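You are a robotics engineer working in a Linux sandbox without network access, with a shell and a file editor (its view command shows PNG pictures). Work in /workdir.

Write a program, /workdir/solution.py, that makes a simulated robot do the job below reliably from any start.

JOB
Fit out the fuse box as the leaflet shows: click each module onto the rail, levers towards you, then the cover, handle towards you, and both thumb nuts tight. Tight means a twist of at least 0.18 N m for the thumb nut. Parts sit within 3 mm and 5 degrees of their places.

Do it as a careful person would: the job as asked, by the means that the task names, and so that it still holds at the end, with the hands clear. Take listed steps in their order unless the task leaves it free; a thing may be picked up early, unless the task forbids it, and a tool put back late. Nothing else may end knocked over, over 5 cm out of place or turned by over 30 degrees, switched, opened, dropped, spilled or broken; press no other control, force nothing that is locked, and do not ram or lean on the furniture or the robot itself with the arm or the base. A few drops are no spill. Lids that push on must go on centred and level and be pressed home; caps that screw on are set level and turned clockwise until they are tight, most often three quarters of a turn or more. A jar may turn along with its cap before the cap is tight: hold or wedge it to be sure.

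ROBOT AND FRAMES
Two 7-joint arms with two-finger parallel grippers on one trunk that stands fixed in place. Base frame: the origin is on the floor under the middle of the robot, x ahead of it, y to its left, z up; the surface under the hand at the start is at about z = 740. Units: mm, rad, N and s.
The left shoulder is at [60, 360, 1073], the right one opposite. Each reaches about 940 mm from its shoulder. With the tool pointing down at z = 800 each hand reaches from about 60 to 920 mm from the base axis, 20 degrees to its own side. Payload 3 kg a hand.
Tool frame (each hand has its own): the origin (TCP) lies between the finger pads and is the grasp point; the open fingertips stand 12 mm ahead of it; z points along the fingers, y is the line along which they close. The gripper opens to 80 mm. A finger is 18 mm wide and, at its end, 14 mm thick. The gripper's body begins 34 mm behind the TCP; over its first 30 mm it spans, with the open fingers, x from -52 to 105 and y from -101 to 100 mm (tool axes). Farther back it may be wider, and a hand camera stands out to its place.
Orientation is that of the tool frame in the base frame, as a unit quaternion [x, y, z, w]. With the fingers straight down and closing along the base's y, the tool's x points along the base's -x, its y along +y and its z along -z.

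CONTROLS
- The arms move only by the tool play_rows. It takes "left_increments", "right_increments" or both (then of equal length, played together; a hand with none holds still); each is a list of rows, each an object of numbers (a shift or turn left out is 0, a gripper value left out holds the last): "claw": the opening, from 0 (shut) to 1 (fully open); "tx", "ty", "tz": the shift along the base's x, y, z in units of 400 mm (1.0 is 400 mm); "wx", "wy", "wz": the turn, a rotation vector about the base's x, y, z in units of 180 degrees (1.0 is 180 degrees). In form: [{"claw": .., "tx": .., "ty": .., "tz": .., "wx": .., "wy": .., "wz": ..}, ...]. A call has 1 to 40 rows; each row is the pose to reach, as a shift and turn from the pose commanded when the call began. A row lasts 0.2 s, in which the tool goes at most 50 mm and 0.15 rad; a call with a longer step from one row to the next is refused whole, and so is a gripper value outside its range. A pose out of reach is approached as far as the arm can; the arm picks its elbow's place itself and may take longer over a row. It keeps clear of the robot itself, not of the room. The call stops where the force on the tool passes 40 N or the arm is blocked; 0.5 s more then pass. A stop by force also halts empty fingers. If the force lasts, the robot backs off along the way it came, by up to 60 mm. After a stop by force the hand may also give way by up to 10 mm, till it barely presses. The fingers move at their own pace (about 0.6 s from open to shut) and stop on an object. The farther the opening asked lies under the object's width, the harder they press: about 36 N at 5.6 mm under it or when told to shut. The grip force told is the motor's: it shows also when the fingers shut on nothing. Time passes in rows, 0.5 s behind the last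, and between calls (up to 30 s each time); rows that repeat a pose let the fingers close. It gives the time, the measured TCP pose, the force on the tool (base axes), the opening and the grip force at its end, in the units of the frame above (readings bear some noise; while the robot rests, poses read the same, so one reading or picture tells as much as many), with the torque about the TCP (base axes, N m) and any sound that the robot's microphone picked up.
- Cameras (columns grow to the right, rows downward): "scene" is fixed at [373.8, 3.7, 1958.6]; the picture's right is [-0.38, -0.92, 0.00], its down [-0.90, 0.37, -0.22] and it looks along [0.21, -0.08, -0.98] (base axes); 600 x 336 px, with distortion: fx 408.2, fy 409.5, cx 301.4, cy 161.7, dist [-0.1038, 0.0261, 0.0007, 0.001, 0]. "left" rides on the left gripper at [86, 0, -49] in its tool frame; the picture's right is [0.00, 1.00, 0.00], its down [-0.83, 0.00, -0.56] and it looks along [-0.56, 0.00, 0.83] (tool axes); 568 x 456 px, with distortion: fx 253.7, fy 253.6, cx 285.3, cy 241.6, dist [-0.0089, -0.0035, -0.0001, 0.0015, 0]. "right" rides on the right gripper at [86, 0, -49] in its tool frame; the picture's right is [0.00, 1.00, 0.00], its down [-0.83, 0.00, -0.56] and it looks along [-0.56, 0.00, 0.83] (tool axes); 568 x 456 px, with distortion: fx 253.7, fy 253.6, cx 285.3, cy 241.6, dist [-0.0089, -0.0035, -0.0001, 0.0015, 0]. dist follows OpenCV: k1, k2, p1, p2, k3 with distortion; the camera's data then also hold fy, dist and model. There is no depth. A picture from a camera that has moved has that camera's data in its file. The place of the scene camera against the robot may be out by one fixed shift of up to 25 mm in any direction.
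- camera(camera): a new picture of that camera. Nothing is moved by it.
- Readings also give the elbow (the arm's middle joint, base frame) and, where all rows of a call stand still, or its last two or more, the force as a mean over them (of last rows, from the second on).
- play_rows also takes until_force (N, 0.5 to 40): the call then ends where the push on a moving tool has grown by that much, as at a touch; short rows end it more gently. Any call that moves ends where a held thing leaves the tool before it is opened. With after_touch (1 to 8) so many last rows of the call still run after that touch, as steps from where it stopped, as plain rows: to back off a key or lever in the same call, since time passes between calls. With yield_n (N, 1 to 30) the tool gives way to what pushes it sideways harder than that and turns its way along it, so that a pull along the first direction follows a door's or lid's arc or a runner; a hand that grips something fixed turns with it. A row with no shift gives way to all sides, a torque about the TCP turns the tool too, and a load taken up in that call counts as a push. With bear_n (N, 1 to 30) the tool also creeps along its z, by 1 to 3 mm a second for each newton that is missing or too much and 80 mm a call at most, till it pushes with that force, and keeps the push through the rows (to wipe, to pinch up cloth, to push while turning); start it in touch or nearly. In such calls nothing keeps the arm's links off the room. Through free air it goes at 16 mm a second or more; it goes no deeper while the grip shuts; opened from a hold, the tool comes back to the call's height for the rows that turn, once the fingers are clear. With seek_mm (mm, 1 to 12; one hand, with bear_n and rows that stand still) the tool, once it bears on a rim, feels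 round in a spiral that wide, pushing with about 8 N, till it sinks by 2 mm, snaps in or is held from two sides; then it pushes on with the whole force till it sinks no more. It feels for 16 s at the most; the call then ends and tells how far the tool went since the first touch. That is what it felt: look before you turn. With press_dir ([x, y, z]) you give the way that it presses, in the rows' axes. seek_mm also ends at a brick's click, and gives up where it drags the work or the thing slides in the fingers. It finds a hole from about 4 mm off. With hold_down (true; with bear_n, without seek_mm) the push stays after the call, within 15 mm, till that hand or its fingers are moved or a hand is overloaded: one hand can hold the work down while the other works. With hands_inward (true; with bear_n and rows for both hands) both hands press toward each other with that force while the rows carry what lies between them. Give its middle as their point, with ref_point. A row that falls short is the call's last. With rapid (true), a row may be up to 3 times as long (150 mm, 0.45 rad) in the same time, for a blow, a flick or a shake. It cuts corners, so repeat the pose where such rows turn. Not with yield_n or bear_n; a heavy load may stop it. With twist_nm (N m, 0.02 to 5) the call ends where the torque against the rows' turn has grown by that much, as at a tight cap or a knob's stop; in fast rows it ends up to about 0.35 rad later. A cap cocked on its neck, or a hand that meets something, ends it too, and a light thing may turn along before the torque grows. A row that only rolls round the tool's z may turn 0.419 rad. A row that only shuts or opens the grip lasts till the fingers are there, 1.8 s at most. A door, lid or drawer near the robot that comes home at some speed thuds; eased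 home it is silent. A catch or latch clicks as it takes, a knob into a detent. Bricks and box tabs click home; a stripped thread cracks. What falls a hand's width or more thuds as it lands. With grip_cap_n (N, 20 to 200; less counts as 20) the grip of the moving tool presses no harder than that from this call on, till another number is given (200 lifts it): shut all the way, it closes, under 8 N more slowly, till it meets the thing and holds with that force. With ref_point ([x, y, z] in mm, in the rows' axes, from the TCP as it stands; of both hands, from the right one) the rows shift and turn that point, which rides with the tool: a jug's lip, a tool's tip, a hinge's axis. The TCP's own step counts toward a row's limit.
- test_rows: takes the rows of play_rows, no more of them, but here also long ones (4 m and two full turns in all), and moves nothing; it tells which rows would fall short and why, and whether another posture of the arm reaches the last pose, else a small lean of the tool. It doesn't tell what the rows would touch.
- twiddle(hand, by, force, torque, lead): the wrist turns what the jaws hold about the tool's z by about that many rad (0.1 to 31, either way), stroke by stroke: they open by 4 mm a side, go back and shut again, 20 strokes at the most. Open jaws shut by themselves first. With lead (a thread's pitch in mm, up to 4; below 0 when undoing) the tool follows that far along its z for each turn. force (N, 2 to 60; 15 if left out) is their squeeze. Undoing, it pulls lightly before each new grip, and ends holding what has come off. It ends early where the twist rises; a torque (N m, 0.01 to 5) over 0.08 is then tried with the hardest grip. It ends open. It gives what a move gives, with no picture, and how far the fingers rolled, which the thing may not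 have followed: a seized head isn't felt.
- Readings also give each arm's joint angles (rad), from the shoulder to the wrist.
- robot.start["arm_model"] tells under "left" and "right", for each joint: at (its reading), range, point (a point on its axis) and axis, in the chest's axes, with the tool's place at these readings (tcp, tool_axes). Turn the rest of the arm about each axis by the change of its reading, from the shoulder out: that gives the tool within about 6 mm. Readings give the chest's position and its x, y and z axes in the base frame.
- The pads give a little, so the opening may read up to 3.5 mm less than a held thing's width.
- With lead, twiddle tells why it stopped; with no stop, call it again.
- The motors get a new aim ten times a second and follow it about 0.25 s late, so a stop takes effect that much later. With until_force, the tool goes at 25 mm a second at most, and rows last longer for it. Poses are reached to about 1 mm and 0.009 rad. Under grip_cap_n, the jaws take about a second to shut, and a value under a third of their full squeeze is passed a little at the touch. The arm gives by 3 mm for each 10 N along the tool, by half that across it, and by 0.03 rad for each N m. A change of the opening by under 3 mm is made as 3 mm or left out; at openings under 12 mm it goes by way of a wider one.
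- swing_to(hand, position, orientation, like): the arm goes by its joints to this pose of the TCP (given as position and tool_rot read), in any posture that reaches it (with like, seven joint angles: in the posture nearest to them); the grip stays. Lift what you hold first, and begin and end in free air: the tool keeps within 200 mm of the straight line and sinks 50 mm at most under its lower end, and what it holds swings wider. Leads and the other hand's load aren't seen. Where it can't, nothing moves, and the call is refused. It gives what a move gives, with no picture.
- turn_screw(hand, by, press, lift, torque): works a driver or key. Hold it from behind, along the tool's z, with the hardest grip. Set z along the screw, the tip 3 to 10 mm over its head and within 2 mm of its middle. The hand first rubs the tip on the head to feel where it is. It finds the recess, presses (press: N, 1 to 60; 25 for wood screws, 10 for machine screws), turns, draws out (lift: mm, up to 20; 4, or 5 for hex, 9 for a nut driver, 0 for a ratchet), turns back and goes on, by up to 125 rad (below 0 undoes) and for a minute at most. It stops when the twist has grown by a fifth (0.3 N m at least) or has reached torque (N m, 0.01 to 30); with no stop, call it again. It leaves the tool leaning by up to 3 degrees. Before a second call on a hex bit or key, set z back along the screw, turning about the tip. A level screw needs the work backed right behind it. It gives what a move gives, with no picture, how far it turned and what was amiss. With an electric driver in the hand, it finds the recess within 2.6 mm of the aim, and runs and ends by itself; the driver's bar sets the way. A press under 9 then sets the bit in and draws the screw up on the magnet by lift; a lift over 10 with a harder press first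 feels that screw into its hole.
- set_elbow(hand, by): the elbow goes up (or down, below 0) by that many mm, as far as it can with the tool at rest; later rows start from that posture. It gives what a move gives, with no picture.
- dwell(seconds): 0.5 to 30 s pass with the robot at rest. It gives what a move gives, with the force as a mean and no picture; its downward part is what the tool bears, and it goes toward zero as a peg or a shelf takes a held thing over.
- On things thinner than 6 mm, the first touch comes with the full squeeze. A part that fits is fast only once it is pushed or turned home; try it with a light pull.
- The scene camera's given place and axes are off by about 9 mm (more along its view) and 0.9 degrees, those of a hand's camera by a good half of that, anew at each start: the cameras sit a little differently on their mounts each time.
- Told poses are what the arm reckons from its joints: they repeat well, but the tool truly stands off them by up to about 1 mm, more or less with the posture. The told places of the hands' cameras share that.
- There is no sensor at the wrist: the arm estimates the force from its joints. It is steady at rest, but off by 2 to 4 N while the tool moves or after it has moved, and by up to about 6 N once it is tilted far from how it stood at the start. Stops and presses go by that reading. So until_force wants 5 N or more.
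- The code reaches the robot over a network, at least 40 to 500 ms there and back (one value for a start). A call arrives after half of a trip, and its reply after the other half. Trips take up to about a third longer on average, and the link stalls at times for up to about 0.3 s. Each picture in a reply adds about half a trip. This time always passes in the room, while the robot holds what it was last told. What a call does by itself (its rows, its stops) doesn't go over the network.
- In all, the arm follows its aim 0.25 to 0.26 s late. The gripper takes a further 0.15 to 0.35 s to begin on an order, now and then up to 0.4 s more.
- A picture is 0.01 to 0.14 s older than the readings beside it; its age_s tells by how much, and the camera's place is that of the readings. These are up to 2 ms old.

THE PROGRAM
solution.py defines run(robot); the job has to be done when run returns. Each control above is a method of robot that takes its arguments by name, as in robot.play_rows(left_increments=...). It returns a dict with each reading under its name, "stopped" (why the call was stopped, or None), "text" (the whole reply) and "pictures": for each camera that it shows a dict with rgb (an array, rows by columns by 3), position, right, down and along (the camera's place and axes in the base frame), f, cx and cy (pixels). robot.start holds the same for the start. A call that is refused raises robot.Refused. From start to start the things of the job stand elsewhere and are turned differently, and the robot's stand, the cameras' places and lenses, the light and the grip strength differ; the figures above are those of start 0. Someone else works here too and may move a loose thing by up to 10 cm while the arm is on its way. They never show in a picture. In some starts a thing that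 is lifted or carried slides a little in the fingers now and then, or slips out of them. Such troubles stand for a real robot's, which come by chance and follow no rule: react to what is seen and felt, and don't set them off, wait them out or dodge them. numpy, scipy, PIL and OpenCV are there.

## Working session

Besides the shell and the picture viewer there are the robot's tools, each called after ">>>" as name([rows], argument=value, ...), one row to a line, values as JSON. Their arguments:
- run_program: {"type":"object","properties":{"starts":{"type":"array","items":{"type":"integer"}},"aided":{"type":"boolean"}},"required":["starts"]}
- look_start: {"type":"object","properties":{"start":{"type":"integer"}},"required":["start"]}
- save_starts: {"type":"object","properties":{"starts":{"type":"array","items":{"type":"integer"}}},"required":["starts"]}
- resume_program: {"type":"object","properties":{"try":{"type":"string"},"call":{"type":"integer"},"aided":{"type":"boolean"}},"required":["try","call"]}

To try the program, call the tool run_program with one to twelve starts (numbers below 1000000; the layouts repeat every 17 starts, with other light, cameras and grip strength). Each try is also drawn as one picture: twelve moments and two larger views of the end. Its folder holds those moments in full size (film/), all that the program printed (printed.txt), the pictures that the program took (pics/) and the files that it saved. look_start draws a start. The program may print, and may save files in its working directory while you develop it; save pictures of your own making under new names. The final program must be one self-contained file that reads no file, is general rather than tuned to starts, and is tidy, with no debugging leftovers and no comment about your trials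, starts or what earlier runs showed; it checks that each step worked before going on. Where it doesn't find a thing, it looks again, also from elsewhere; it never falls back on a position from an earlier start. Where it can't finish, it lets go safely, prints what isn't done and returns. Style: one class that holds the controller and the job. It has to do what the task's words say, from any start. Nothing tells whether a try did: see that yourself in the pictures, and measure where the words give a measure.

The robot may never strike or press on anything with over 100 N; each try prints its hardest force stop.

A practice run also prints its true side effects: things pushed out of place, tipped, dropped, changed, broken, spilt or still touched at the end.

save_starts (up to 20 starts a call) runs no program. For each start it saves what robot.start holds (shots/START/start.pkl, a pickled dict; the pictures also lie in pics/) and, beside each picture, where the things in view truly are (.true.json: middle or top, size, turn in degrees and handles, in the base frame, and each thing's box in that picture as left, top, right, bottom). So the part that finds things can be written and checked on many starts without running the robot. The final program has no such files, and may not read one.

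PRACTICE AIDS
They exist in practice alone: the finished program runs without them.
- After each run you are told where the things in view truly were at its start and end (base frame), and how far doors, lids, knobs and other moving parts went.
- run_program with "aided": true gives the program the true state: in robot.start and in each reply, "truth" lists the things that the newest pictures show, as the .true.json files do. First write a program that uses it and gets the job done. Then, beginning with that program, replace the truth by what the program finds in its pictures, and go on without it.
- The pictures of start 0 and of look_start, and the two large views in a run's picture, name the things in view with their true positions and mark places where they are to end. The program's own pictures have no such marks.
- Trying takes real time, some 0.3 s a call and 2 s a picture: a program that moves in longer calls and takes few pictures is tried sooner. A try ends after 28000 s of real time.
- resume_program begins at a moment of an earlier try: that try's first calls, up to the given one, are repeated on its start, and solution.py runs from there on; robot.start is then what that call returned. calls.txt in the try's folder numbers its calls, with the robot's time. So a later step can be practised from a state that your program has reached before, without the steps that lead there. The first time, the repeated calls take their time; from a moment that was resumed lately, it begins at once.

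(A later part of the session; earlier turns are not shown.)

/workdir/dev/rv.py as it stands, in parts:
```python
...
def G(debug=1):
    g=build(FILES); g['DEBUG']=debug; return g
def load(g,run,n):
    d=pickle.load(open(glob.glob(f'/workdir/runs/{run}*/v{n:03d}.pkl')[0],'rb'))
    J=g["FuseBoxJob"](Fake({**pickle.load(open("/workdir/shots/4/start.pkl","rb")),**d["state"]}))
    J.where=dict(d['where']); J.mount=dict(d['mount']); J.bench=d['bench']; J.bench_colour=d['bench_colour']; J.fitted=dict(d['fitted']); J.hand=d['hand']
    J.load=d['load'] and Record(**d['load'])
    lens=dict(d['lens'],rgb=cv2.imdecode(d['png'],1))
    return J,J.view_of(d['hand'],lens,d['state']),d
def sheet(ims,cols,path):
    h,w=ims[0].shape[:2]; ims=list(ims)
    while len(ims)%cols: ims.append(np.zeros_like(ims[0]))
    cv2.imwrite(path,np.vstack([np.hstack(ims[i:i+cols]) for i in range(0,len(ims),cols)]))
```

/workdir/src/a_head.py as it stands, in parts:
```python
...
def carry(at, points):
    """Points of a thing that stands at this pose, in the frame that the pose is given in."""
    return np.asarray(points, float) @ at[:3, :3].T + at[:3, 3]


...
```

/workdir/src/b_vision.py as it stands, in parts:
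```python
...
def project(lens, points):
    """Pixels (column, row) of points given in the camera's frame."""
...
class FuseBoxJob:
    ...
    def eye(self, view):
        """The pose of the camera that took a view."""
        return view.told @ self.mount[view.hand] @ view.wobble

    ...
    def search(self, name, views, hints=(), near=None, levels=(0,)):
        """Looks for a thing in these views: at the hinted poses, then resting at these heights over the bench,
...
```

```bash
cd /workdir; for r in runs/020_* runs/019_*; do echo "#### $r"; grep  "twiddle\|nut depth\|seated .* nut" $r/printed.txt | sed 's/miss \[0. 0. 0. 0. 0. 0.\]//' | cut -c1-190; done | head -150
```

```text
#### runs/020_start119
    nut depth 5.03
      > r [674.8 -29.8 829.1]  F [-0.9 -1.6  1. ] w 37.7 twiddle fingers rolled: 6.999 strokes: 4
      > r [674.5 -29.8 826.8]  F [ 0.3 -0.2  1. ] w 37.7 twiddle fingers rolled: 6.999 strokes: 3
      > r [674.6 -29.2 826.9]  F [-2.5  0.1 -1. ] w 37.7 twiddle fingers rolled: 6.999 strokes: 4
      > r [675.2 -29.8 825.8]  F [-0.2 -1.8 -0.5] w 37.7 twiddle fingers rolled: 6.999 strokes: 4
      > r [674.3 -29.9 826.5]  F [ 0.7 -1.4  0.8] w 37.7 twiddle fingers rolled: 6.999 strokes: 4
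      > r [673.8 -30.1 826.5]  F [ 0.  -0.7 -0.5] w 37.6 twiddle fingers rolled: 3.508 strokes: 4 stopped: the twist at the wrist rose to the torque asked for
      > r [674.2 -30.2 827.3]  F [-0.7 -1.4 -0.6] w 38.6 twiddle fingers rolled: 1.1 strokes: 4 stopped: the twist at the wrist rose to the torque asked for
    seated first nut 0.87 [ 0.25  0.1  -0.16  0.02 -0.06 -0.  ]
    nut depth 7.66
      > r [ 673.8 -309.6  829.5]  F [ 0.8 -3.9 -0.4] w 37.7 twiddle fingers rolled: 6.999 strokes: 3
      > r [ 674.5 -310.5  825.6]  F [-0.9 -0.6  1.8] w 37.7 twiddle fingers rolled: 6.999 strokes: 3
      > r [ 675.1 -310.5  825.3]  F [ 1.4 -0.8  1.2] w 37.7 twiddle fingers rolled: 6.999 strokes: 4
      > r [ 674.6 -310.2  825.8]  F [0.7 0.1 0. ] w 37.7 twiddle fingers rolled: 6.999 strokes: 4
      > r [ 674.4 -309.8  825.9]  F [ 0.8 -1.8  2.1] w 37.7 twiddle fingers rolled: 6.999 strokes: 4
      > r [ 673.9 -310.1  826.1]  F [ 1.  -1.9  0. ] w 37.1 twiddle fingers rolled: 5.655 strokes: 4 stopped: the twist at the wrist rose to the torque asked for
      > r [ 674.2 -310.1  827. ]  F [ 1.3 -1.7  0.7] w 38.1 twiddle fingers rolled: 1.117 strokes: 3 stopped: the twist at the wrist rose to the torque asked for
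    seated second nut 0.84 [-0.38 -0.72 -0.07  0.01  0.02 -0.  ]
#### runs/020_start121
    nut depth 5.74
      > r [674.6  41.  828.7]  F [-0.3  1.   1.6] w 39.4 twiddle fingers rolled: 6.999 strokes: 3
      > r [675.4  40.7 826.2]  F [-1.4  2.5  0.1] w 39.4 twiddle fingers rolled: 6.999 strokes: 4
      > r [675.1  40.6 827.3]  F [-2.3  1.1  0. ] w 40.0 twiddle fingers rolled: 6.999 strokes: 4
      > r [675.8  40.7 827.1]  F [-1.1  0.   0. ] w 39.7 twiddle fingers rolled: 6.999 strokes: 4
      > r [675.2  40.9 827.5]  F [-0.4  0.7 -0.9] w 38.7 twiddle fingers rolled: 6.999 strokes: 3
      > r [674.4  41.2 826.8]  F [ 0.4  0.3 -0.4] w 37.8 twiddle fingers rolled: 2.985 strokes: 3 stopped: the twist at the wrist rose to the torque asked for
      > r [675.2  41.1 828. ]  F [-1.9  1.  -0.5] w 37.1 twiddle fingers rolled: 1.047 strokes: 4 stopped: the twist at the wrist rose to the torque asked for
    seated first nut 0.89 [ 0.41 -0.7   0.21  0.17 -0.05 -0.  ]
    nut depth 5.91
      > r [ 674.9 -239.4  828.9]  F [-2.2  0.5 -0.2] w 39.4 twiddle fingers rolled: 6.999 strokes: 3
      > r [ 674.8 -239.4  827.6]  F [-1.7  1.1 -1.6] w 40.0 twiddle fingers rolled: 6.999 strokes: 3
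      > r [ 675.2 -239.2  826.1]  F [-2.4  2.4 -0.8] w 38.7 twiddle fingers rolled: 6.999 strokes: 4
      > r [ 674.3 -239.   825.9]  F [-1.6  2.  -0.7] w 37.8 twiddle fingers rolled: 6.999 strokes: 4
      > r [ 674.9 -239.3  826.4]  F [-2.5  1.4 -2.2] w 37.8 twiddle fingers rolled: 6.999 strokes: 4
      > r [ 674.4 -238.7  826.7]  F [-1.5  1.3 -0.5] w 37.1 twiddle fingers rolled: 3.595 strokes: 3 stopped: the twist at the wrist rose to the torque asked for
      > r [ 675.2 -238.7  827.1]  F [-1.7  0.3  0.3] w 37.8 twiddle fingers rolled: 1.588 strokes: 3 stopped: the twist at the wrist rose to the torque asked for
    seated second nut 0.94 [-0.1   0.07  0.06  0.07 -0.1  -0.  ]
#### runs/020_start122
    nut depth 5.82
      > r [745.2  40.8 827.5]  F [-0.3 -0.8  2.1] w 40.1 twiddle fingers rolled: 6.999 strokes: 4
      > r [743.5  40.3 827. ]  F [0.4 0.  2.3] w 38.8 twiddle fingers rolled: 6.999 strokes: 3
      > r [744.6  40.6 826.2]  F [-0.1  0.4  2.1] w 37.8 twiddle fingers rolled: 6.999 strokes: 4
      > r [744.3  40.7 826.6]  F [ 0.6 -1.6  2.9] w 37.8 twiddle fingers rolled: 6.999 strokes: 4
      > r [743.5  40.3 826.5]  F [-0.2 -0.7 -0.2] w 37.8 twiddle fingers rolled: 6.999 strokes: 4
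      > r [744.6  40.8 826.6]  F [-0.6 -0.5  1.9] w 37.0 twiddle fingers rolled: 4.084 strokes: 3 stopped: the twist at the wrist rose to the torque asked for
      > r [744.6  40.6 828.4]  F [-1.5  1.2  1.2] w 37.4 twiddle fingers rolled: 4.922 strokes: 6 stopped: the twist at the wrist rose to the torque asked for
    seated first nut 0.85 [0.49 0.06 0.19 0.04 0.   0.  ]
    nut depth 8.73
      > r [ 746.2 -238.8  831.2]  F [ 0.  -1.2  0.9] w 0.0 twiddle fingers rolled: 0.873 strokes: 1 stopped: the grip shut on nothing
#### runs/020_start128
    nut depth 5.9
      > r [781.  -65.8 828.6]  F [-1.3 -1.4  0.8] w 37.8 twiddle fingers rolled: 6.999 strokes: 3
      > r [780.8 -65.7 826.8]  F [-1.6  0.7 -0.7] w 37.8 twiddle fingers rolled: 6.999 strokes: 3
      > r [780.7 -66.1 827.2]  F [-2.9 -0.3 -2.1] w 37.8 twiddle fingers rolled: 6.999 strokes: 4
      > r [781.5 -65.8 826.3]  F [-0.9  0.6 -1.6] w 37.8 twiddle fingers rolled: 6.999 strokes: 4
      > r [780.4 -65.5 827.1]  F [-0.8 -0.2 -1.1] w 37.8 twiddle fingers rolled: 6.999 strokes: 4
      > r [779.6 -66.  826.3]  F [-0.5 -1.1 -1.9] w 37.4 twiddle fingers rolled: 2.583 strokes: 3 stopped: the twist at the wrist rose to the torque asked for
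      > r [781.2 -65.9 827.6]  F [-2.9  0.2 -0.8] w 37.8 twiddle fingers rolled: 0.017 strokes: 2 stopped: the twist at the wrist rose to the torque asked for
    seated first nut 0.96 [ 0.23 -0.13  0.17 -0.04 -0.1   0.  ]
    nut depth 6.49
      > r [ 780.3 -345.8  829.7]  F [-0.8  0.4  0.1] w 38.6 twiddle fingers rolled: 6.999 strokes: 3
      > r [ 780.5 -346.1  825.8]  F [-1.6 -0.7 -2.5] w 37.8 twiddle fingers rolled: 6.999 strokes: 4
      > r [ 780.1 -346.2  826.4]  F [-1.7  0.4 -0.6] w 37.8 twiddle fingers rolled: 6.999 strokes: 4
      > r [ 780.4 -346.3  826.2]  F [-1.3 -0.7 -0.3] w 37.8 twiddle fingers rolled: 6.999 strokes: 4
      > r [ 780.4 -346.6  827. ]  F [-1.8 -0.5 -1.4] w 37.8 twiddle fingers rolled: 6.999 strokes: 3
      > r [ 780.3 -346.1  826.9]  F [-1.2  0.5 -0.9] w 36.7 twiddle fingers rolled: 3.054 strokes: 3 stopped: the twist at the wrist rose to the torque asked for
      > r [ 780.3 -348.   826.5]  F [-2.2 -0.9  0.6] w 37.8 twiddle fingers rolled: 0.017 strokes: 2 stopped: the twist at the wrist rose to the torque asked for
    seated second nut 0.95 [-0.15  0.6   0.09 -0.09 -0.03 -0.  ]
#### runs/019_start106
    nut depth 5.76
      > l [780.2 147.6 827.7]  F [ 1.3 -1.1  1.7] w 39.8 twiddle fingers rolled: 6.999 strokes: 4
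      > l [780.2 146.8 827.7]  F [ 1.1 -1.   0.5] w 39.4 twiddle fingers rolled: 6.999 strokes: 4
      > l [779.8 147.7 826.8]  F [ 0.5 -0.7  1.4] w 38.8 twiddle fingers rolled: 6.999 strokes: 4
      > l [781.  147.1 825.9]  F [ 0.9 -1.   2.4] w 37.8 twiddle fingers rolled: 6.999 strokes: 3
      > l [780.6 147.  825.1]  F [ 1.7 -0.7  1.1] w 37.8 twiddle fingers rolled: 6.999 strokes: 4
      > l [780.8 147.1 824.4]  F [ 1.1 -0.1  1.3] w 37.6 twiddle fingers rolled: 3.718 strokes: 5 stopped: the twist at the wrist rose to the torque asked for
    seated first nut 0.92 [ 0.22  0.05  0.22 -0.   -0.1   0.  ]
    nut depth 5.57
      > r [ 781.2 -133.4  829.1]  F [-1.  -1.1 -0.2] w 39.2 twiddle fingers rolled: 6.999 strokes: 4
      > r [ 780.5 -132.7  828.2]  F [-1.1 -1.7 -0.1] w 38.9 twiddle fingers rolled: 6.999 strokes: 3
      > r [ 780.8 -132.9  827.3]  F [-0.9 -1.1  0.6] w 39.1 twiddle fingers rolled: 6.999 strokes: 4
      > r [ 779.7 -133.7  826.7]  F [-0.8 -2.5 -1.3] w 37.9 twiddle fingers rolled: 6.999 strokes: 4
      > r [ 780.2 -133.5  825.8]  F [-0.5 -0.8 -0.7] w 37.9 twiddle fingers rolled: 6.999 strokes: 4
      > r [ 780.6 -133.5  826.1]  F [-0.7 -1.2  0. ] w 37.2 twiddle fingers rolled: 3.403 strokes: 4 stopped: the twist at the wrist rose to the torque asked for
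    seated second nut 0.87 [ 0.16  0.08  0.19 -0.03 -0.08  0.  ]
#### runs/019_start108
    nut depth 7.19
      > l [780.   76.5 828. ]  F [ 0.5  0.5 -0.5] w 39.4 twiddle fingers rolled: 6.999 strokes: 3
      > l [780.7  76.7 826.5]  F [ 1.1 -0.1  0.4] w 39.4 twiddle fingers rolled: 6.999 strokes: 4
      > l [781.1  76.3 825.2]  F [ 0.8  0.5 -0.9] w 39.4 twiddle fingers rolled: 6.999 strokes: 4
      > l [780.7  76.2 824.6]  F [ 0.1  0.5 -1.1] w 40.2 twiddle fingers rolled: 6.999 strokes: 4
      > l [780.8  76.3 824.6]  F [-0.2  0.7 -1. ] w 39.4 twiddle fingers rolled: 6.999 strokes: 4
      > l [780.9  76.5 824.5]  F [-0.1  0.4  0.2] w 38.9 twiddle fingers rolled: 2.635 strokes: 3 stopped: the twist at the wrist rose to the torque asked for
    seated first nut 0.88 [-0.16  0.06  0.18 -0.08  0.03 -0.  ]
    nut depth 4.61
      > r [ 780.9 -202.8  827.2]  F [-0.2 -0.5 -1.2] w 38.9 twiddle fingers rolled: 6.999 strokes: 3
      > r [ 781.  -203.1  826.6]  F [-0.7 -0.7 -1.3] w 37.8 twiddle fingers rolled: 6.999 strokes: 4
      > r [ 781.  -203.2  825.1]  F [-0.1 -0.4 -1.5] w 37.8 twiddle fingers rolled: 6.999 strokes: 4
      > r [ 780.3 -203.4  823.5]  F [ 0.2 -0.6 -1. ] w 37.8 twiddle fingers rolled: 6.999 strokes: 4
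      > r [ 780.7 -203.8  822.8]  F [-1.1 -0.1 -0.4] w 37.8 twiddle fingers rolled: 6.999 strokes: 4
      > r [ 779.6 -203.2  822.9]  F [ 0.2 -1.5 -1. ] w 37.8 twiddle fingers rolled: 3.246 strokes: 3 stopped: the twist at the wrist rose to the torque asked for
    seated second nut 0.82 [-1.24  0.37 -0.71 -0.04 -0.15  0.  ]
#### runs/019_start111
#### runs/019_start116
    nut depth 7.55
      > l [780.6  76.4 829.4]  F [2.5 0.3 1.5] w 38.8 twiddle fingers rolled: 6.999 strokes: 3
      > l [780.2  76.7 829.5]  F [2.3 0.1 1.3] w 37.7 twiddle fingers rolled: 6.999 strokes: 4
      > l [780.2  76.5 829. ]  F [1.6 1.5 2.3] w 37.7 twiddle fingers rolled: 6.999 strokes: 4
      > l [780.6  77.  828. ]  F [1.1 1.7 0.7] w 37.7 twiddle fingers rolled: 6.999 strokes: 4
      > l [780.4  76.6 827.3]  F [1.5 2.4 0.6] w 37.7 twiddle fingers rolled: 6.999 strokes: 4
      > l [780.3  76.7 827. ]  F [0.5 3.  1.2] w 37.7 twiddle fingers rolled: 3.421 strokes: 3 stopped: the twist at the wrist rose to the torque asked for
    seated first nut 0.86 [ 0.13 -0.07 -0.04  0.04  0.    0.  ]
    nut depth 7.1
      > r [ 780.2 -202.6  828.5]  F [-0.4 -1.9  0.6] w 37.7 twiddle fingers rolled: 6.999 strokes: 3
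      > r [ 780.1 -203.5  825.5]  F [ 0.4 -1.4 -1.1] w 37.7 twiddle fingers rolled: 6.999 strokes: 4
      > r [ 780.3 -203.4  823.9]  F [-0.5 -0.6  0.3] w 37.7 twiddle fingers rolled: 6.999 strokes: 4
      > r [ 780.7 -203.3  822.1]  F [ 0.  -1.2 -1.6] w 37.1 twiddle fingers rolled: 6.999 strokes: 4
      > r [ 779.9 -204.3  821.8]  F [ 0.2 -3.   1.9] w 57.5 twiddle fingers rolled: 5.794 strokes: 6 stopped: the twist at the wrist rose to the torque asked for
    seated second nut 0.83 [ 0.39 -0.02  0.3  -0.   -0.08  0.  ]
```

```bash
cd /workdir; cat dev/rv.py dev/n1.py; sed -n 225,330p runs/021_start121/printed.txt | grep -v "^      >" | cut -c1-200; tail -5 runs/021_start121/printed.txt | cut -c1-200
```

```text
"""restore a job from a vNNN dump"""
import sys,pickle,numpy as np,cv2,glob
from off import *
from types import SimpleNamespace as Record
FILES=['a_head.py','b_vision.py','c_job.py']
def G(debug=1):
    g=build(FILES); g['DEBUG']=debug; return g
def load(g,run,n):
    d=pickle.load(open(glob.glob(f'/workdir/runs/{run}*/v{n:03d}.pkl')[0],'rb'))
    J=g["FuseBoxJob"](Fake({**pickle.load(open("/workdir/shots/4/start.pkl","rb")),**d["state"]}))
    J.where=dict(d['where']); J.mount=dict(d['mount']); J.bench=d['bench']; J.bench_colour=d['bench_colour']; J.fitted=dict(d['fitted']); J.hand=d['hand']
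    J.load=d['load'] and Record(**d['load'])
    lens=dict(d['lens'],rgb=cv2.imdecode(d['png'],1))
    return J,J.view_of(d['hand'],lens,d['state']),d
def sheet(ims,cols,path):
    h,w=ims[0].shape[:2]; ims=list(ims)
    while len(ims)%cols: ims.append(np.zeros_like(ims[0]))
    cv2.imwrite(path,np.vstack([np.hstack(ims[i:i+cols]) for i in range(0,len(ims),cols)]))
from rv import *
g=G(2); globals().update({k:v for k,v in g.items() if not k.startswith('__')})
for first in (110,124,138,152,166,180):
    views=[]
    for n in range(first,first+14):
        J,v,d=load(g,'020_start122',n); views.append(v)
    J,_,d=load(g,'020_start122',123)
    print(J.search('second nut',views))
  [v030] right [ 452.7 -264.5  799.7] t 526.3 cpu 63
    found second nut 0.94 0.48 [ 453.1 -264.7  740.1] [0. 0. 1.] -38 of 1
== LYING 541.2
  [v031] right [ 479.5 -520.3  999.9] t 545.7 cpu 63
  [v032] right [ 730.6 -499.8  999.8] t 548.6 cpu 63
  [v033] right [ 719.6 -199.1 1000. ] t 550.6 cpu 64
  [v034] right [ 619.2 -140.   980.5] t 553.6 cpu 64
  [v035] right [ 479.8 -160.  1000.3] t 556.6 cpu 64
  [v036] right [ 619.7 -169.6  979.9] t 559.8 cpu 64
  [v037] right [ 619.9 -480.2  979.7] t 562.0 cpu 64
  [v038] left [479.9 399.5 999.3] t 566.6 cpu 64
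  [v039] left [ 740.5  380.1 1000. ] t 569.5 cpu 64
  [v040] left [720.  119.4 999.5] t 571.6 cpu 64
  [v041] left [619.6  60.3 980.2] t 574.6 cpu 64
  [v042] left [ 479.5   80.1 1000.2] t 577.5 cpu 64
  [v043] left [620.4 100.5 979.9] t 580.8 cpu 65
  [v044] left [619.7 400.8 980.3] t 583.0 cpu 65
    found assembly 0.89 1.03 [669.6 -97.3 740. ] [ 0. -0.  1.] 2 of 1
    found leaflet 0.81 0.36 [ 875.4 -101.2  740. ] [-0.5  -0.    0.87] 0 of 1
    found purple 0.85 0.29 [741.7 248.1 747.1] [-0.  0.  1.] 19 of 1
    found blue 0.83 0.24 [651.6 152.5 747.2] [-0. -0.  1.] 19 of 1
    found orange 0.87 0.28 [598.  311.7 746.3] [0. 0. 1.] 18 of 1
    found yellow 0.83 0.24 [728.  289.6 746.9] [0. 0. 1.] 18 of 1
    found green 0.88 0.15 [611.7 271.8 746.3] [ 0. -0.  1.] 18 of 1
    found red 0.91 0.62 [416.1 136.5 757.4] [ 0. -1. -0.] -114 of 1
    found holder 0.76 0.25 [679.8 250.  739.8] [ 0. -0.  1.] 19 of 1
    found black 0.69 0.09 [624.7 231.9 747.2] [-0. -0.  1.] 19 of 2
    found blank 0.85 0.09 [638.4 192.2 747.5] [-0.  0.  1.] 19 of 1
    found grey 0.98 0.37 [891.7 279.1 757.5] [-0. -1.  0.] -108 of 1
    found assembly 0.89 1.03 [669.6 -97.3 740. ] [ 0. -0.  1.] 2 of 1
    found leaflet 0.81 0.36 [ 875.4 -101.2  740. ] [-0.5  -0.    0.87] 0 of 1
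    found purple 0.84 0.29 [741.7 248.1 747.2] [-0.  0.  1.] 19 of 1
    found blue 0.82 0.25 [651.6 152.4 747.2] [-0. -0.  1.] 19 of 1
    found orange 0.86 0.28 [598.  311.7 746.3] [0. 0. 1.] 18 of 1
    found yellow 0.83 0.24 [728.  289.6 746.9] [0. 0. 1.] 18 of 1
    found green 0.88 0.15 [611.6 271.8 746.3] [0. 0. 1.] 18 of 1
    found red 0.92 0.62 [416.1 136.6 757.4] [ 0. -1. -0.] -114 of 1
    found holder 0.76 0.25 [679.8 250.  739.8] [ 0. -0.  1.] 19 of 1
    found black 0.8 0.07 [625.3 229.3 747.5] [-0.01 -0.05  1.  ] 19 of 2
    found blank 0.85 0.09 [638.3 192.2 747.5] [-0.  0.  1.] 19 of 1
    found grey 0.98 0.37 [891.7 279.1 757.5] [-0. -1.  0.] -108 of 1
    found assembly 0.89 1.03 [669.6 -97.3 740. ] [ 0. -0.  1.] 2 of 1
    found leaflet 0.81 0.36 [ 875.4 -101.2  740. ] [-0.5  -0.    0.87] 0 of 1
    found purple 0.84 0.29 [741.7 248.1 747.2] [-0.  0.  1.] 19 of 1
    found blue 0.83 0.25 [651.6 152.4 747.2] [-0. -0.  1.] 19 of 1
    found orange 0.86 0.28 [598.  311.7 746.2] [0. 0. 1.] 18 of 1
    found yellow 0.84 0.24 [728.  289.6 746.9] [0. 0. 1.] 18 of 1
    found green 0.9 0.16 [611.7 271.8 746.3] [0. 0. 1.] 18 of 1
    found red 0.92 0.62 [416.1 136.5 757.4] [ 0. -1. -0.] -114 of 1
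    found holder 0.75 0.25 [679.8 250.  739.8] [ 0. -0.  1.] 19 of 1
    found black 0.8 0.07 [625.3 229.3 747.5] [-0.01 -0.05  1.  ] 19 of 2
    found blank 0.85 0.09 [638.3 192.2 747.5] [-0.  0.  1.] 19 of 1
    found grey 0.98 0.37 [891.7 279.1 757.5] [-0. -1.  0.] -108 of 1
  [v045] left [478.1 417.2 973.9] t 616.2 cpu 122
  [v046] left [734.1 407.4 980.2] t 619.1 cpu 122
  [v047] left [694.1  98.8 995.2] t 621.8 cpu 122
  [v048] left [619.4  58.1 980.8] t 625.5 cpu 122
  [v049] left [452.  104.2 981.7] t 628.4 cpu 122
  [v050] left [590.4  75.5 970.9] t 631.6 cpu 122
  [v051] left [593.3 388.4 954. ] t 634.6 cpu 122
  [v052] right [ 466.1 -527.   979.4] t 638.9 cpu 122
  [v053] right [ 729.4 -500.3  998.4] t 641.7 cpu 123
  [v054] right [ 711.8 -182.2  992.5] t 643.9 cpu 123
  [v055] right [ 600.3 -120.2  971.2] t 647.0 cpu 123
  [v056] right [ 452.4 -158.8  995.2] t 650.0 cpu 123
  [v057] right [ 603.3 -170.   976.6] t 653.3 cpu 123
  [v058] right [ 590.7 -483.6  973.6] t 655.7 cpu 123
    found holder 0.71 0.2 [679.6 250.3 739.8] [0. 0. 1.] 19 of 4
    found black 0.78 0.11 [625.3 231.8 746.7] [0.   0.01 1.  ] 19 of 2
    found blank 0.89 0.05 [638.8 191.9 746.6] [ 0. -0.  1.] 19 of 1
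    found grey 0.97 0.34 [891.7 278.9 757.5] [-0. -1.  0.] -108 of 1
False
```

```bash
cd /workdir; sed -n 150,245p runs/021_start128/printed.txt | grep -v TRUTH | cut -c1-260
```

```text
    grip first nut 0.9 [31, 31, 31, 29, 28, 5, 1, -3, -13, -5, -8, -15] [ 0.19  0.01 -0.07 -0.    0.63  0.  ]
    case 0.88 126 [ 779.84 -206.7   740.14] 0.11
      > r [778.5 -64.5 824.7] miss [ 1.  -0.6  6.7 -0.2 -0.1 -0.2] F [-1.1 -0.8  0.3] w 25.0 {'until_force': 8} stopped in row 11 (right hand): the force on the tool changed by as much as was asked; the commanded pose now lies on the row's line, as far along a
      > r [778.5 -64.5 824.7] miss [ 0.9 -0.5  6.8 -0.4 -0.4 -0.3] F [-0.9 -1.2  1.2] w 25.0 {'until_force': 8} stopped in row 4 (right hand): the force on the tool changed by as much as was asked; the commanded pose now lies on the row's line, as far along as
      > r [779.4 -65.  831.5] miss [ 0.4 -0.3 -0.2  0.1  0.4  0.4] F [-1.8 -4.1  4.5] w 25.0 {'bear_n': 6}
    TRIAL 0 2.5 depth 9.61
      > r [779.8 -65.3 831.3] miss [-0.3 -0.9 -2.6  0.1 -0.7 -0.3] F [0.5 0.1 0.5] w 25.0 {'bear_n': 10, 'seek_mm': 4} the right tool went since the first touch: [-0.4, -0.7, -2.4] stopped in row 6 (right hand): it sank and bears again, or is held from two sid
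    SEEK depth 7.01 off [-0.07  0.56] took 5.3
      > r [779.5 -66.2 840.7] miss [-0.7 -1.2 -7.1  0.6  0.3 -0.1] F [ -0.9  -3.7 -16.9] w 25.0 
      > r [779.8 -66.7 843.7] miss [ 0.6 -2.1 -0.5 -0.1  0.1  0.2] F [ -1.6  -6.  -17.5] w 25.0 
  [v025] right [780.4 -68.8 843.2] t 211.4 cpu 47
    grip first nut 0.9 [21, 23, 23, 22, 19, 3, -9, -2, -3, -13, -13, -13] [ 0.32 -0.1   0.26 -0.09 -1.19 -0.  ]
    case 0.38 120 [ 780.43 -206.88  740.04] -0.03
      > r [780.8 -68.1 824.9] miss [-0.3  4.1  4.6 -0.7 -0.4  0.2] F [ -2.1   2.1 -11.5] w 25.0 {'until_force': 8}
      > r [780.5 -64.  829.5] miss [ 0.   0.1  0.   0.2 -0.3 -0.4] F [-12.   -2.9   5.1] w 24.6 {'bear_n': 6}
    TRIAL 1.2 -1.2 depth 7.63
      > r [780.5 -63.9 829.5] miss [-2.2  0.3 -0.4  1.  -1.9 -3.9] F [-4.1 -4.2  7.9] w 23.8 {'bear_n': 10, 'seek_mm': 4} the right tool went since the first touch: [-2.3, 0.2, -0.3]
    SEEK depth 7.23 off [1.15 3.92] took 17.7
      > r [778.3 -63.6 841.1] miss [ -1.4  -0.2 -12.2   0.3   0.4   0. ] F [  2.2   1.6 -11.7] w 23.8 
      > r [781.2 -66.5 843.9] miss [-1.9 -1.5  0.4  0.3  0.4 -0.4] F [ -4.1  -2.4 -15.8] w 23.8 
  [v026] right [779.3 -68.  844.3] t 238.8 cpu 47
    grip first nut 0.88 [18, 22, 21, 16, 20, 12, 0, -13, -3, 1, -12, -4] [ 1.25  0.08  0.38 -0.06 -1.25 -0.  ]
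    case 0.27 127 [ 778.54 -207.27  739.88] -0.01
Setback: the case isn't where it was.
      > r [779.3 -68.  920. ] miss [ 0.8  0.4  0.8 -0.3  0.1  0.1] F [ -1.7  -1.4 -19.3] w 25.4 
  plan first nut weighed (4, 4) cpu 49
      0 right part [778. -69. 907.] [-0.  0.  1.] grip [-1.1  2.1 13.6] w 25 lean 1 yaw 30 posture [694.  69.  37.] cost 0.0
      162 right part [570. -80. 740.] [0. 0. 1.] grip [-1.1  2.1 13.6] w 25 lean 2 yaw -15 posture [512.  27.  87.] cost 1.45
      162 right part [570. -80. 740.] [0. 0. 1.] grip [ 0.   0.  14.7] w 25 lean 0 yaw 75 posture [506.  25.  -1.] cost 0.11
      8 right part [781. -67. 809.] [-0. -0.  1.] grip [ 0.   0.  14.7] w 25 lean 0 yaw 60 posture [691.  60.   7.] cost 0.95
      > r [572.3 -80.7 920. ] miss [ 0.5 -0.7 -0.1  0.6 -0.  -0.1] F [  0.5  -2.8 -18.3] w 24.2 swing [ 0.5   0.31 -0.    2.07  0.03  0.79  0.74] got [ 0.52  0.31 -0.03  2.07  0.05  0.78  0.72] 
      > r [572.3 -80.7 793.7] miss [ 0.4  5.1 38.3  0.1 -0.3  0.4] F [ -4.8  -0.7 -10.6] w 23.4  stopped in row 4 (right hand): the force on the tool passed its limit at 45 N (the readings are from after the stop); the commanded pose is now the measured one
Setback: the right hand didn't get through: stopped in row 4 (right hand): the force on the tool passed its limit at 45 N (the readings are from after the stop); the commanded pose is now the measured one.
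      > r [572.7 -75.6 920. ] miss [ 0.6 -1.2 -1.9  0.9 -0.1 -0.5] F [  0.9  -2.9 -18.5] w 24.2 
  plan first nut weighed (4, 4) cpu 49
      0 right part [571. -76. 904.] [-0. -0.  1.] grip [-1.1  2.1 13.6] w 25 lean 2 yaw -15 posture [503.  44.  87.] cost 0.0
      162 right part [570. -80. 740.] [0. 0. 1.] grip [-1.1  2.1 13.6] w 25 lean 2 yaw -15 posture [512.  27.  87.] cost 1.45
      162 right part [570. -80. 740.] [0. 0. 1.] grip [ 0.   0.  14.7] w 25 lean 0 yaw 75 posture [506.  25.  -1.] cost 0.11
      8 right part [781. -67. 809.] [-0. -0.  1.] grip [ 0.   0.  14.7] w 25 lean 0 yaw 60 posture [691.  60.   7.] cost 0.95
      > r [572.3 -80.7 920. ] miss [ 0.   0.5  1.2  0.7 -0.1 -0.1] F [ -1.7  -0.1 -18.2] w 24.2 swing [ 0.5   0.31 -0.    2.07  0.03  0.79  0.74] got [ 0.51  0.3  -0.02  2.07  0.05  0.78  0.72] 
      > r [572.3 -80.7 793.7] miss [ 2.1  3.1 36.2 -0.1 -0.5  0.3] F [ -1.8  -0.1 -13.2] w 23.4  stopped in row 4 (right hand): the force on the tool passed its limit at 50 N (the readings are from after the stop); the commanded pose is now the measured one
Setback: the right hand didn't get through: stopped in row 4 (right hand): the force on the tool passed its limit at 50 N (the readings are from after the stop); the commanded pose is now the measured one.
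      > r [574.4 -77.6 920. ] miss [ 0.3 -1.1 -0.3  1.   0.2 -0.4] F [ -0.9  -1.9 -18.5] w 24.6 
  plan first nut weighed (4, 4) cpu 50
      0 right part [572. -78. 906.] [-0. -0.  1.] grip [-1.1  2.1 13.6] w 25 lean 2 yaw -15 posture [504.  44.  87.] cost 0.0
      162 right part [570. -80. 740.] [0. 0. 1.] grip [-1.1  2.1 13.6] w 25 lean 2 yaw -15 posture [512.  27.  87.] cost 1.45
      162 right part [570. -80. 740.] [0. 0. 1.] grip [ 0.   0.  14.7] w 25 lean 0 yaw 75 posture [506.  25.  -1.] cost 0.11
      8 right part [781. -67. 809.] [-0. -0.  1.] grip [ 0.   0.  14.7] w 25 lean 0 yaw 60 posture [691.  60.   7.] cost 0.95
      > r [572.3 -80.7 920. ] miss [ 0.1  0.3  1.4  0.6 -0.2  0.2] F [ -2.6  -0.6 -14.8] w 24.6 swing [ 0.5   0.31 -0.    2.07  0.03  0.79  0.74] got [ 0.51  0.3  -0.01  2.07  0.04  0.78  0.73] 
      > r [572.3 -80.7 793.7] miss [ 1.4  2.5 31.9 -0.  -0.5  0.3] F [ -3.7   1.1 -11.1] w 24.2  stopped in row 4 (right hand): the force on the tool passed its limit at 46 N (the readings are from after the stop); the commanded pose is now the measured one
Setback: the right hand didn't get through: stopped in row 4 (right hand): the force on the tool passed its limit at 46 N (the readings are from after the stop); the commanded pose is now the measured one.
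      > r [573.7 -78.2 920. ] miss [-0.6 -0.8 -0.7  0.8 -0.1 -0.4] F [  1.4  -2.3 -18.6] w 24.6 
  plan first nut weighed (4, 4) cpu 51
      0 right part [571. -78. 906.] [-0. -0.  1.] grip [-1.1  2.1 13.6] w 25 lean 1 yaw -15 posture [501.  44.  87.] cost 0.0
      162 right part [570. -80. 740.] [0. 0. 1.] grip [-1.1  2.1 13.6] w 25 lean 2 yaw -15 posture [512.  27.  87.] cost 1.45
      162 right part [570. -80. 740.] [0. 0. 1.] grip [ 0.   0.  14.7] w 25 lean 0 yaw 75 posture [506.  25.  -1.] cost 0.11
      8 right part [781. -67. 809.] [-0. -0.  1.] grip [ 0.   0.  14.7] w 25 lean 0 yaw 60 posture [691.  60.   7.] cost 0.95
      > r [572.3 -80.7 920. ] miss [ 0.4  0.2  0.3  0.5 -0.3 -0.1] F [  0.5   0.1 -17.1] w 24.6 swing [ 0.5   0.31 -0.    2.07  0.03  0.79  0.74] got [ 0.5   0.3  -0.01  2.07  0.04  0.78  0.73] 
      > r [572.3 -80.7 793.7] miss [ 0.   3.  32.5  0.  -0.2  0.2] F [ -4.2   0.4 -12.3] w 23.4  stopped in row 4 (right hand): the force on the tool passed its limit at 40 N (the readings are from after the stop); the commanded pose is now the measured one
Setback: the right hand didn't get through: stopped in row 4 (right hand): the force on the tool passed its limit at 40 N (the readings are from after the stop); the commanded pose is now the measured one.
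      > r [572.3 -77.7 920. ] miss [ 0.  -0.9 -0.7  0.9 -0.1 -0.3] F [  1.1  -2.1 -18.1] w 24.6 
  plan first nut weighed (4, 4) cpu 52
      0 right part [570. -78. 906.] [-0. -0.  1.] grip [-1.1  2.1 13.6] w 25 lean 2 yaw -15 posture [502.  44.  87.] cost 0.0
      162 right part [570. -80. 740.] [0. 0. 1.] grip [-1.1  2.1 13.6] w 25 lean 2 yaw -15 posture [512.  27.  87.] cost 1.45
      162 right part [570. -80. 740.] [0. 0. 1.] grip [ 0.   0.  14.7] w 25 lean 0 yaw 75 posture [506.  25.  -1.] cost 0.11
      8 right part [781. -67. 809.] [-0. -0.  1.] grip [ 0.   0.  14.7] w 25 lean 0 yaw 60 posture [691.  60.   7.] cost 0.95
      > r [572.3 -80.7 920. ] miss [ 0.2  0.6  0.7  0.7 -0.1  0. ] F [ -2.3  -1.  -15.2] w 24.6 swing [ 0.5   0.31 -0.    2.07  0.03  0.79  0.74] got [0.49 0.3  0.   2.07 0.04 0.78 0.73] 
      > r [572.3 -80.7 793.7] miss [ 0.6  2.1 32.5 -0.1 -0.4  0.3] F [ -1.3   0.  -15.6] w 23.4  stopped in row 4 (right hand): the force on the tool passed its limit at 48 N (the readings are from after the stop); the commanded pose is now the measured one
Setback: the right hand didn't get through: stopped in row 4 (right hand): the force on the tool passed its limit at 48 N (the readings are from after the stop); the commanded pose is now the measured one.
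      > r [572.9 -78.6 920. ] miss [-0.2 -0.7 -0.9  0.9 -0.1 -0.3] F [ -0.2  -2.8 -19.6] w 24.6 
  plan first nut weighed (4, 4) cpu 52
      0 right part [571. -78. 905.] [-0. -0.  1.] grip [-1.1  2.1 13.6] w 25 lean 2 yaw -15 posture [501.  44.  87.] cost 0.0
      162 right part [570. -80. 740.] [0. 0. 1.] grip [-1.1  2.1 13.6] w 25 lean 2 yaw -15 posture [512.  27.  87.] cost 1.45
      162 right part [570. -80. 740.] [0. 0. 1.] grip [ 0.   0.  14.7] w 25 lean 0 yaw 75 posture [506.  25.  -1.] cost 0.11
      8 right part [781. -67. 809.] [-0. -0.  1.] grip [ 0.   0.  14.7] w 25 lean 0 yaw 60 posture [691.  60.   7.] cost 0.95
      > r [572.3 -80.7 920. ] miss [ 0.  -0.2  0.7  0.6 -0.4  0.2] F [ -4.2  -1.6 -17.5] w 24.6 swing [ 0.5   0.31 -0.    2.07  0.03  0.79  0.74] got [0.49 0.3  0.01 2.08 0.03 0.78 0.73] 
      > r [572.3 -80.7 793.7] miss [ 0.8  3.5 31.9  0.3 -0.1  0.3] F [-6.5  0.9 -9.9] w 23.8  stopped in row 4 (right hand): the force on the tool passed its limit at 42 N (the readings are from after the stop); the commanded pose is now the measured one
Setback: the right hand didn't get through: stopped in row 4 (right hand): the force on the tool passed its limit at 42 N (the readings are from after the stop); the commanded pose is now the measured one.
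      > r [573.1 -77.2 920. ] miss [ 0.6 -0.6 -1.4  0.9 -0.2 -0.4] F [ -1.3  -2.3 -18.3] w 24.6 
  plan first nut weighed (4, 4) cpu 53
      0 right part [571. -77. 905.] [-0. -0.  1.] grip [-1.1  2.1 13.6] w 25 lean 2 yaw -15 posture [503.  44.  86.] cost 0.0
      162 right part [570. -80. 740.] [0. 0. 1.] grip [-1.1  2.1 13.6] w 25 lean 2 yaw -15 posture [512.  27.  87.] cost 1.45
      162 right part [570. -80. 740.] [0. 0. 1.] grip [ 0.   0.  14.7] w 25 lean 0 yaw 75 posture [506.  25.  -1.] cost 0.11
      8 right part [781. -67. 809.] [-0. -0.  1.] grip [ 0.   0.  14.7] w 25 lean 0 yaw 60 posture [691.  60.   7.] cost 0.95
      > r [572.3 -80.7 920. ] miss [ 0.5 -0.1  0.2  0.7 -0.3 -0.1] F [ -1.8  -0.1 -17.8] w 24.6 swing [ 0.5   0.31 -0.    2.07  0.03  0.79  0.74] got [0.48 0.3  0.01 2.07 0.03 0.78 0.73] 
      > r [572.3 -80.7 793.7] miss [ 6.9  1.6 32.3 -0.2 -0.7  0.5] F [ 2.4 -3.9 -0.1] w 0.0  stopped in row 4 (right hand): the force on the tool passed its limit at 43 N (the readings are from after the stop); the commanded pose is now the measured one
Setback: the first nut has slipped out.
      > r [579.8 -79.2 920. ] miss [-3.5  0.2 -5.4 -0.1  0.2 -0.2] F [-3.9 -0.9 -0.1] w 0.0 
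  plan second nut weighed (2, 2) cpu 54
      0 right part [ 705. -537.  740.] [-0. -0.  1.] grip [ 0.   0.  14.7] w 25 lean 0 yaw 66 posture [592.  36. -37.] cost 0.1
      8 right part [ 780. -347.  809.] [-0. -0.  1.] grip [ 0.   0.  14.7] w 25 lean 0 yaw 60 posture [634.  49. -14.] cost 0.0
      > r [576.3 -79.  920. ] miss [ 0.   0.  -0.3  0.   0.   0. ] F [-1.2 -2.9 -0.2] w 40.2 
```

```bash
cd /workdir/dev; export OMP_NUM_THREADS=1 OPENBLAS_NUM_THREADS=1; cat > n4.py <<'E'
from rv import *
g=G(2); globals().update({k:v for k,v in g.items() if not k.startswith('__')})
np.set_printoptions(precision=2,suppress=True,linewidth=200)
for first in (31,45):
    views=[];ims=[]
    for n in range(first,first+14):
        J,v,d=load(g,'021_start121',n); views.append(v)
        t=d['truth']; t=t.get('things') if isinstance(t,dict) else t
        for x in t or []:
            if 'nut' in x['name'] and x['centre'][2]<760 and first==31:
                c=x['centre']
        p=project(v.lens,carry(inv(J.eye(v)),[433,-116,752]))
        if 30<p[0]<538 and 30<p[1]<426:
            u,w=p.astype(int); ims.append(cv2.resize(v.lens['rgb'][w-30:w+30,u-30:u+30,::-1],None,fx=4,fy=4,interpolation=cv2.INTER_CUBIC)); print(n,p)
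    J,_,d=load(g,'021_start121',45)
    print(J.bench, J.where.keys())
    print(J.search('second nut',views))
    sheet(ims,4,f'/tmp/n4_{first}.png')
print([ (x['name'],x['centre'],x.get('tilt')) for x in t if 'nut' in x['name']])
E
python3 n4.py
```

```text
34 [110.52 145.26]
35 [321.32 172.07]
36 [439.1  242.71]
37 [384.12 358.64]
42 [126.3  171.39]
43 [159.93 332.9 ]
44 [197.97 391.46]
[[1110. -760.]
 [1120. -690.]
 [1100.  530.]
 [ 300.  540.]
 [ 290. -720.]
 [ 340. -750.]] dict_keys(['case', 'cover', 'first nut', 'leaflet'])
      cand second nut 0.19 -0.92 True [ 671.41 -233.46  810.51] [0. 0. 1.] 2
      cand second nut 0.34 0.76 False [692.12 332.64 740.03] [ 0. -0.  1.] 102
      cand second nut 0.39 0.8 False [676.83 278.38 740.04] [-0.  0.  1.] 52
      cand second nut 0.46 0.7 False [669.21 343.31 740.03] [0. 0. 1.] 14
      cand second nut 0.39 0.59 False [607.75 166.71 736.65] [-0.  0.  1.] -71
      cand second nut 0.42 0.66 False [689.59 308.09 735.48] [0. 0. 1.] 115
      cand second nut 0.37 0.75 False [705.38 195.93 740.05] [-0. -0.  1.] 150
      cand second nut 0.43 0.59 False [559.07 306.59 740.04] [-0.  0.  1.] -5
      cand second nut 0.39 0.77 False [692.21 333.29 740.05] [ 0. -0.  1.] 35
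      cand second nut 0.25 0.78 False [690.21 338.   757.05] [-0.  0. -1.] 104
      cand second nut 0.23 0.76 False [690.27 337.5  757.04] [ 0. -0. -1.] -129
      cand second nut 0.35 0.76 False [706.42 196.64 757.05] [ 0. -0. -1.] 163
      cand second nut 0.4 0.8 False [684.42 278.7  754.  ] [-0.  0. -1.] 145
      cand second nut 0.43 0.67 False [690.71 307.57 757.08] [ 0. -0. -1.] 50
      cand second nut 0.4 0.69 False [562.32 305.   757.04] [-0.  0. -1.] -94
      cand second nut 0.44 0.62 False [607.33 168.73 757.04] [ 0. -0. -1.] -68
      cand second nut 0.38 0.64 False [696.49 325.83 752.59] [-0.  1.  0.] -150
False
49 [100.65 194.26]
50 [174.09 325.65]
51 [205.98 401.12]
55 [125.42 168.96]
56 [319.9  196.56]
57 [426.04 244.27]
58 [369.01 364.33]
[[1110. -760.]
 [1120. -690.]
 [1100.  530.]
 [ 300.  540.]
 [ 290. -720.]
 [ 340. -750.]] dict_keys(['case', 'cover', 'first nut', 'leaflet'])
      cand second nut 0.2 -0.85 True [ 676.17 -238.99  811.21] [-0.  0.  1.] 2
      cand second nut 0.26 0.72 False [701.38 335.04 740.02] [-0.  0.  1.] 5
      cand second nut 0.38 0.66 False [561.03 300.5  740.05] [-0.  0.  1.] -175
      cand second nut 0.29 0.72 False [703.29 335.92 740.02] [ 0. -0.  1.] -151
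      cand second nut 0.44 0.76 False [704.46 190.75 740.06] [-0.  0.  1.] -118
      cand second nut 0.38 0.69 False [659.86 325.83 740.05] [0. 0. 1.] 20
      cand second nut 0.44 0.65 False [701.79 291.82 740.06] [0. 0. 1.] -144
      cand second nut 0.33 0.66 False [662.03 333.59 740.04] [-0.  0.  1.] 73
      cand second nut 0.42 0.56 False [610.61 169.3  743.41] [-0.  0.  1.] 94
      cand second nut 0.29 0.7 False [697.29 333.49 757.05] [ 0.  0. -1.] -44
      cand second nut 0.43 0.72 False [562.95 305.85 757.03] [ 0.  0. -1.] 167
      cand second nut 0.34 0.72 False [662.96 330.03 757.04] [-0. -0. -1.] -74
      cand second nut 0.37 0.72 False [705.27 191.62 757.06] [ 0.  0. -1.] -106
      cand second nut 0.31 0.72 False [702.18 334.94 757.06] [ 0. -0. -1.] -123
      cand second nut 0.21 0.7 False [702.63 342.19 757.04] [-0. -0. -1.] -168
      cand second nut 0.37 0.64 False [700.52 296.76 757.05] [ 0. -0. -1.] -48
      cand second nut 0.46 0.62 False [562.31 313.81 752.6 ] [0. 1. 0.] 2
False
[('thumb nut', [433.0, -116.0, 752.0], 90), ('thumb nut', [666.0, 43.0, 817.0], 0)]
```

```bash
cd /workdir/dev; export OMP_NUM_THREADS=1 OPENBLAS_NUM_THREADS=1; sed -i "s/J,_,d=load(g,'021_start121',45)/J,_,d=load(g,'021_start121',44)/" n4.py; python3 n4.py | grep -v "^\[\[\|^ \["
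```

```text
34 [110.52 145.26]
35 [321.32 172.07]
36 [439.1  242.71]
37 [384.12 358.64]
42 [126.3  171.39]
43 [159.93 332.9 ]
44 [197.97 391.46]
      cand second nut 0.19 -0.97 False [ 676.23 -238.47  813.59] [0. 0. 1.] 1
      cand second nut 0.0 0.14 True [697.05  15.71 740.05] [0. 0. 1.] -176
      cand second nut 0.0 0.14 True [695.26  15.75 740.05] [0. 0. 1.] 45
      cand second nut 0.41 0.02 True [932.57 245.03 736.37] [-0. -0.  1.] -156
      cand second nut 0.0 0.04 True [ 707.26 -219.18  740.05] [0. 0. 1.] 117
      cand second nut 0.0 0.11 True [691.4   16.89 740.05] [0. 0. 1.] 84
      cand second nut 0.0 0.03 True [596.26 222.93 740.05] [0. 0. 1.] -71
      cand second nut 0.0 0.0 True [735.29 -99.03 740.05] [0. 0. 1.] -74
      cand second nut 0.0 0.01 True [609.   181.41 740.05] [0. 0. 1.] 40
      cand second nut 0.45 0.1 True [695.66  19.1  752.61] [ 0. -1.  0.] -178
      cand second nut 0.42 0.12 True [685.64   7.17 756.79] [0. 1. 0.] 119
      cand second nut 0.48 0.1 True [695.44  18.87 752.61] [-0.  1.  0.] 2
      cand second nut 0.27 0.12 True [703.26  23.65 752.6 ] [0. 1. 0.] -46
      cand second nut 0.35 0.03 True [936.57 239.28 752.6 ] [0. 1. 0.] 160
      cand second nut 0.27 0.04 True [ 709.78 -203.75  752.6 ] [ 0. -1. -0.] 160
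      cand second nut 0.52 0.03 True [932.25 249.95 752.6 ] [-0.  1. -0.] 36
      cand second nut 0.37 0.06 True [601.92 209.99 752.6 ] [0. 1. 0.] -161
False
49 [100.65 194.26]
50 [174.09 325.65]
51 [205.98 401.12]
55 [125.42 168.96]
56 [319.9  196.56]
57 [426.04 244.27]
58 [369.01 364.33]
      cand second nut 0.19 -0.85 True [ 676.07 -238.91  811.02] [0. 0. 1.] 2
      cand second nut 0.0 0.12 True [697.42  14.63 740.05] [0. 0. 1.] -179
      cand second nut 0.0 0.17 True [696.26  13.53 740.05] [0. 0. 1.] 92
      cand second nut 0.0 0.05 True [ 700.18 -222.23  740.05] [0. 0. 1.] 50
      cand second nut 0.44 0.03 True [935.69 242.82 740.05] [0. 0. 1.] 27
      cand second nut 0.0 0.1 True [688.14  30.95 740.05] [0. 0. 1.] -25
      cand second nut 0.0 0.0 True [728.82 -98.42 740.05] [0. 0. 1.] -29
      cand second nut 0.0 0.03 True [620.3  186.3  740.05] [0. 0. 1.] 113
      cand second nut 0.67 0.0 True [562.89 306.2  736.56] [ 0. -0.  1.] 158
      cand second nut 0.16 0.1 True [689.38  11.02 755.76] [0. 1. 0.] 137
      cand second nut 0.44 0.12 True [698.1   -2.61 752.61] [-0. -1. -0.] 1
      cand second nut 0.17 0.07 True [695.06   9.25 752.6 ] [ 0. -1. -0.] -37
      cand second nut 0.3 0.11 True [681.45  16.59 752.6 ] [-0.  1. -0.] 108
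      cand second nut 0.11 0.03 True [ 710.49 -212.86  752.6 ] [ 0.  1. -0.] -18
      cand second nut 0.25 0.03 True [ 700.17 -207.53  752.6 ] [-0.  1. -0.] 11
      cand second nut 0.05 0.03 True [ 693.25 -210.82  752.6 ] [ 0. -1.  0.] -149
      cand second nut 0.65 0.06 True [605.59 211.16 752.6 ] [-0. -1.  0.] 18
False
[('thumb nut', [433.0, -116.0, 752.0], 90), ('thumb nut', [666.0, 43.0, 817.0], 0)]
```

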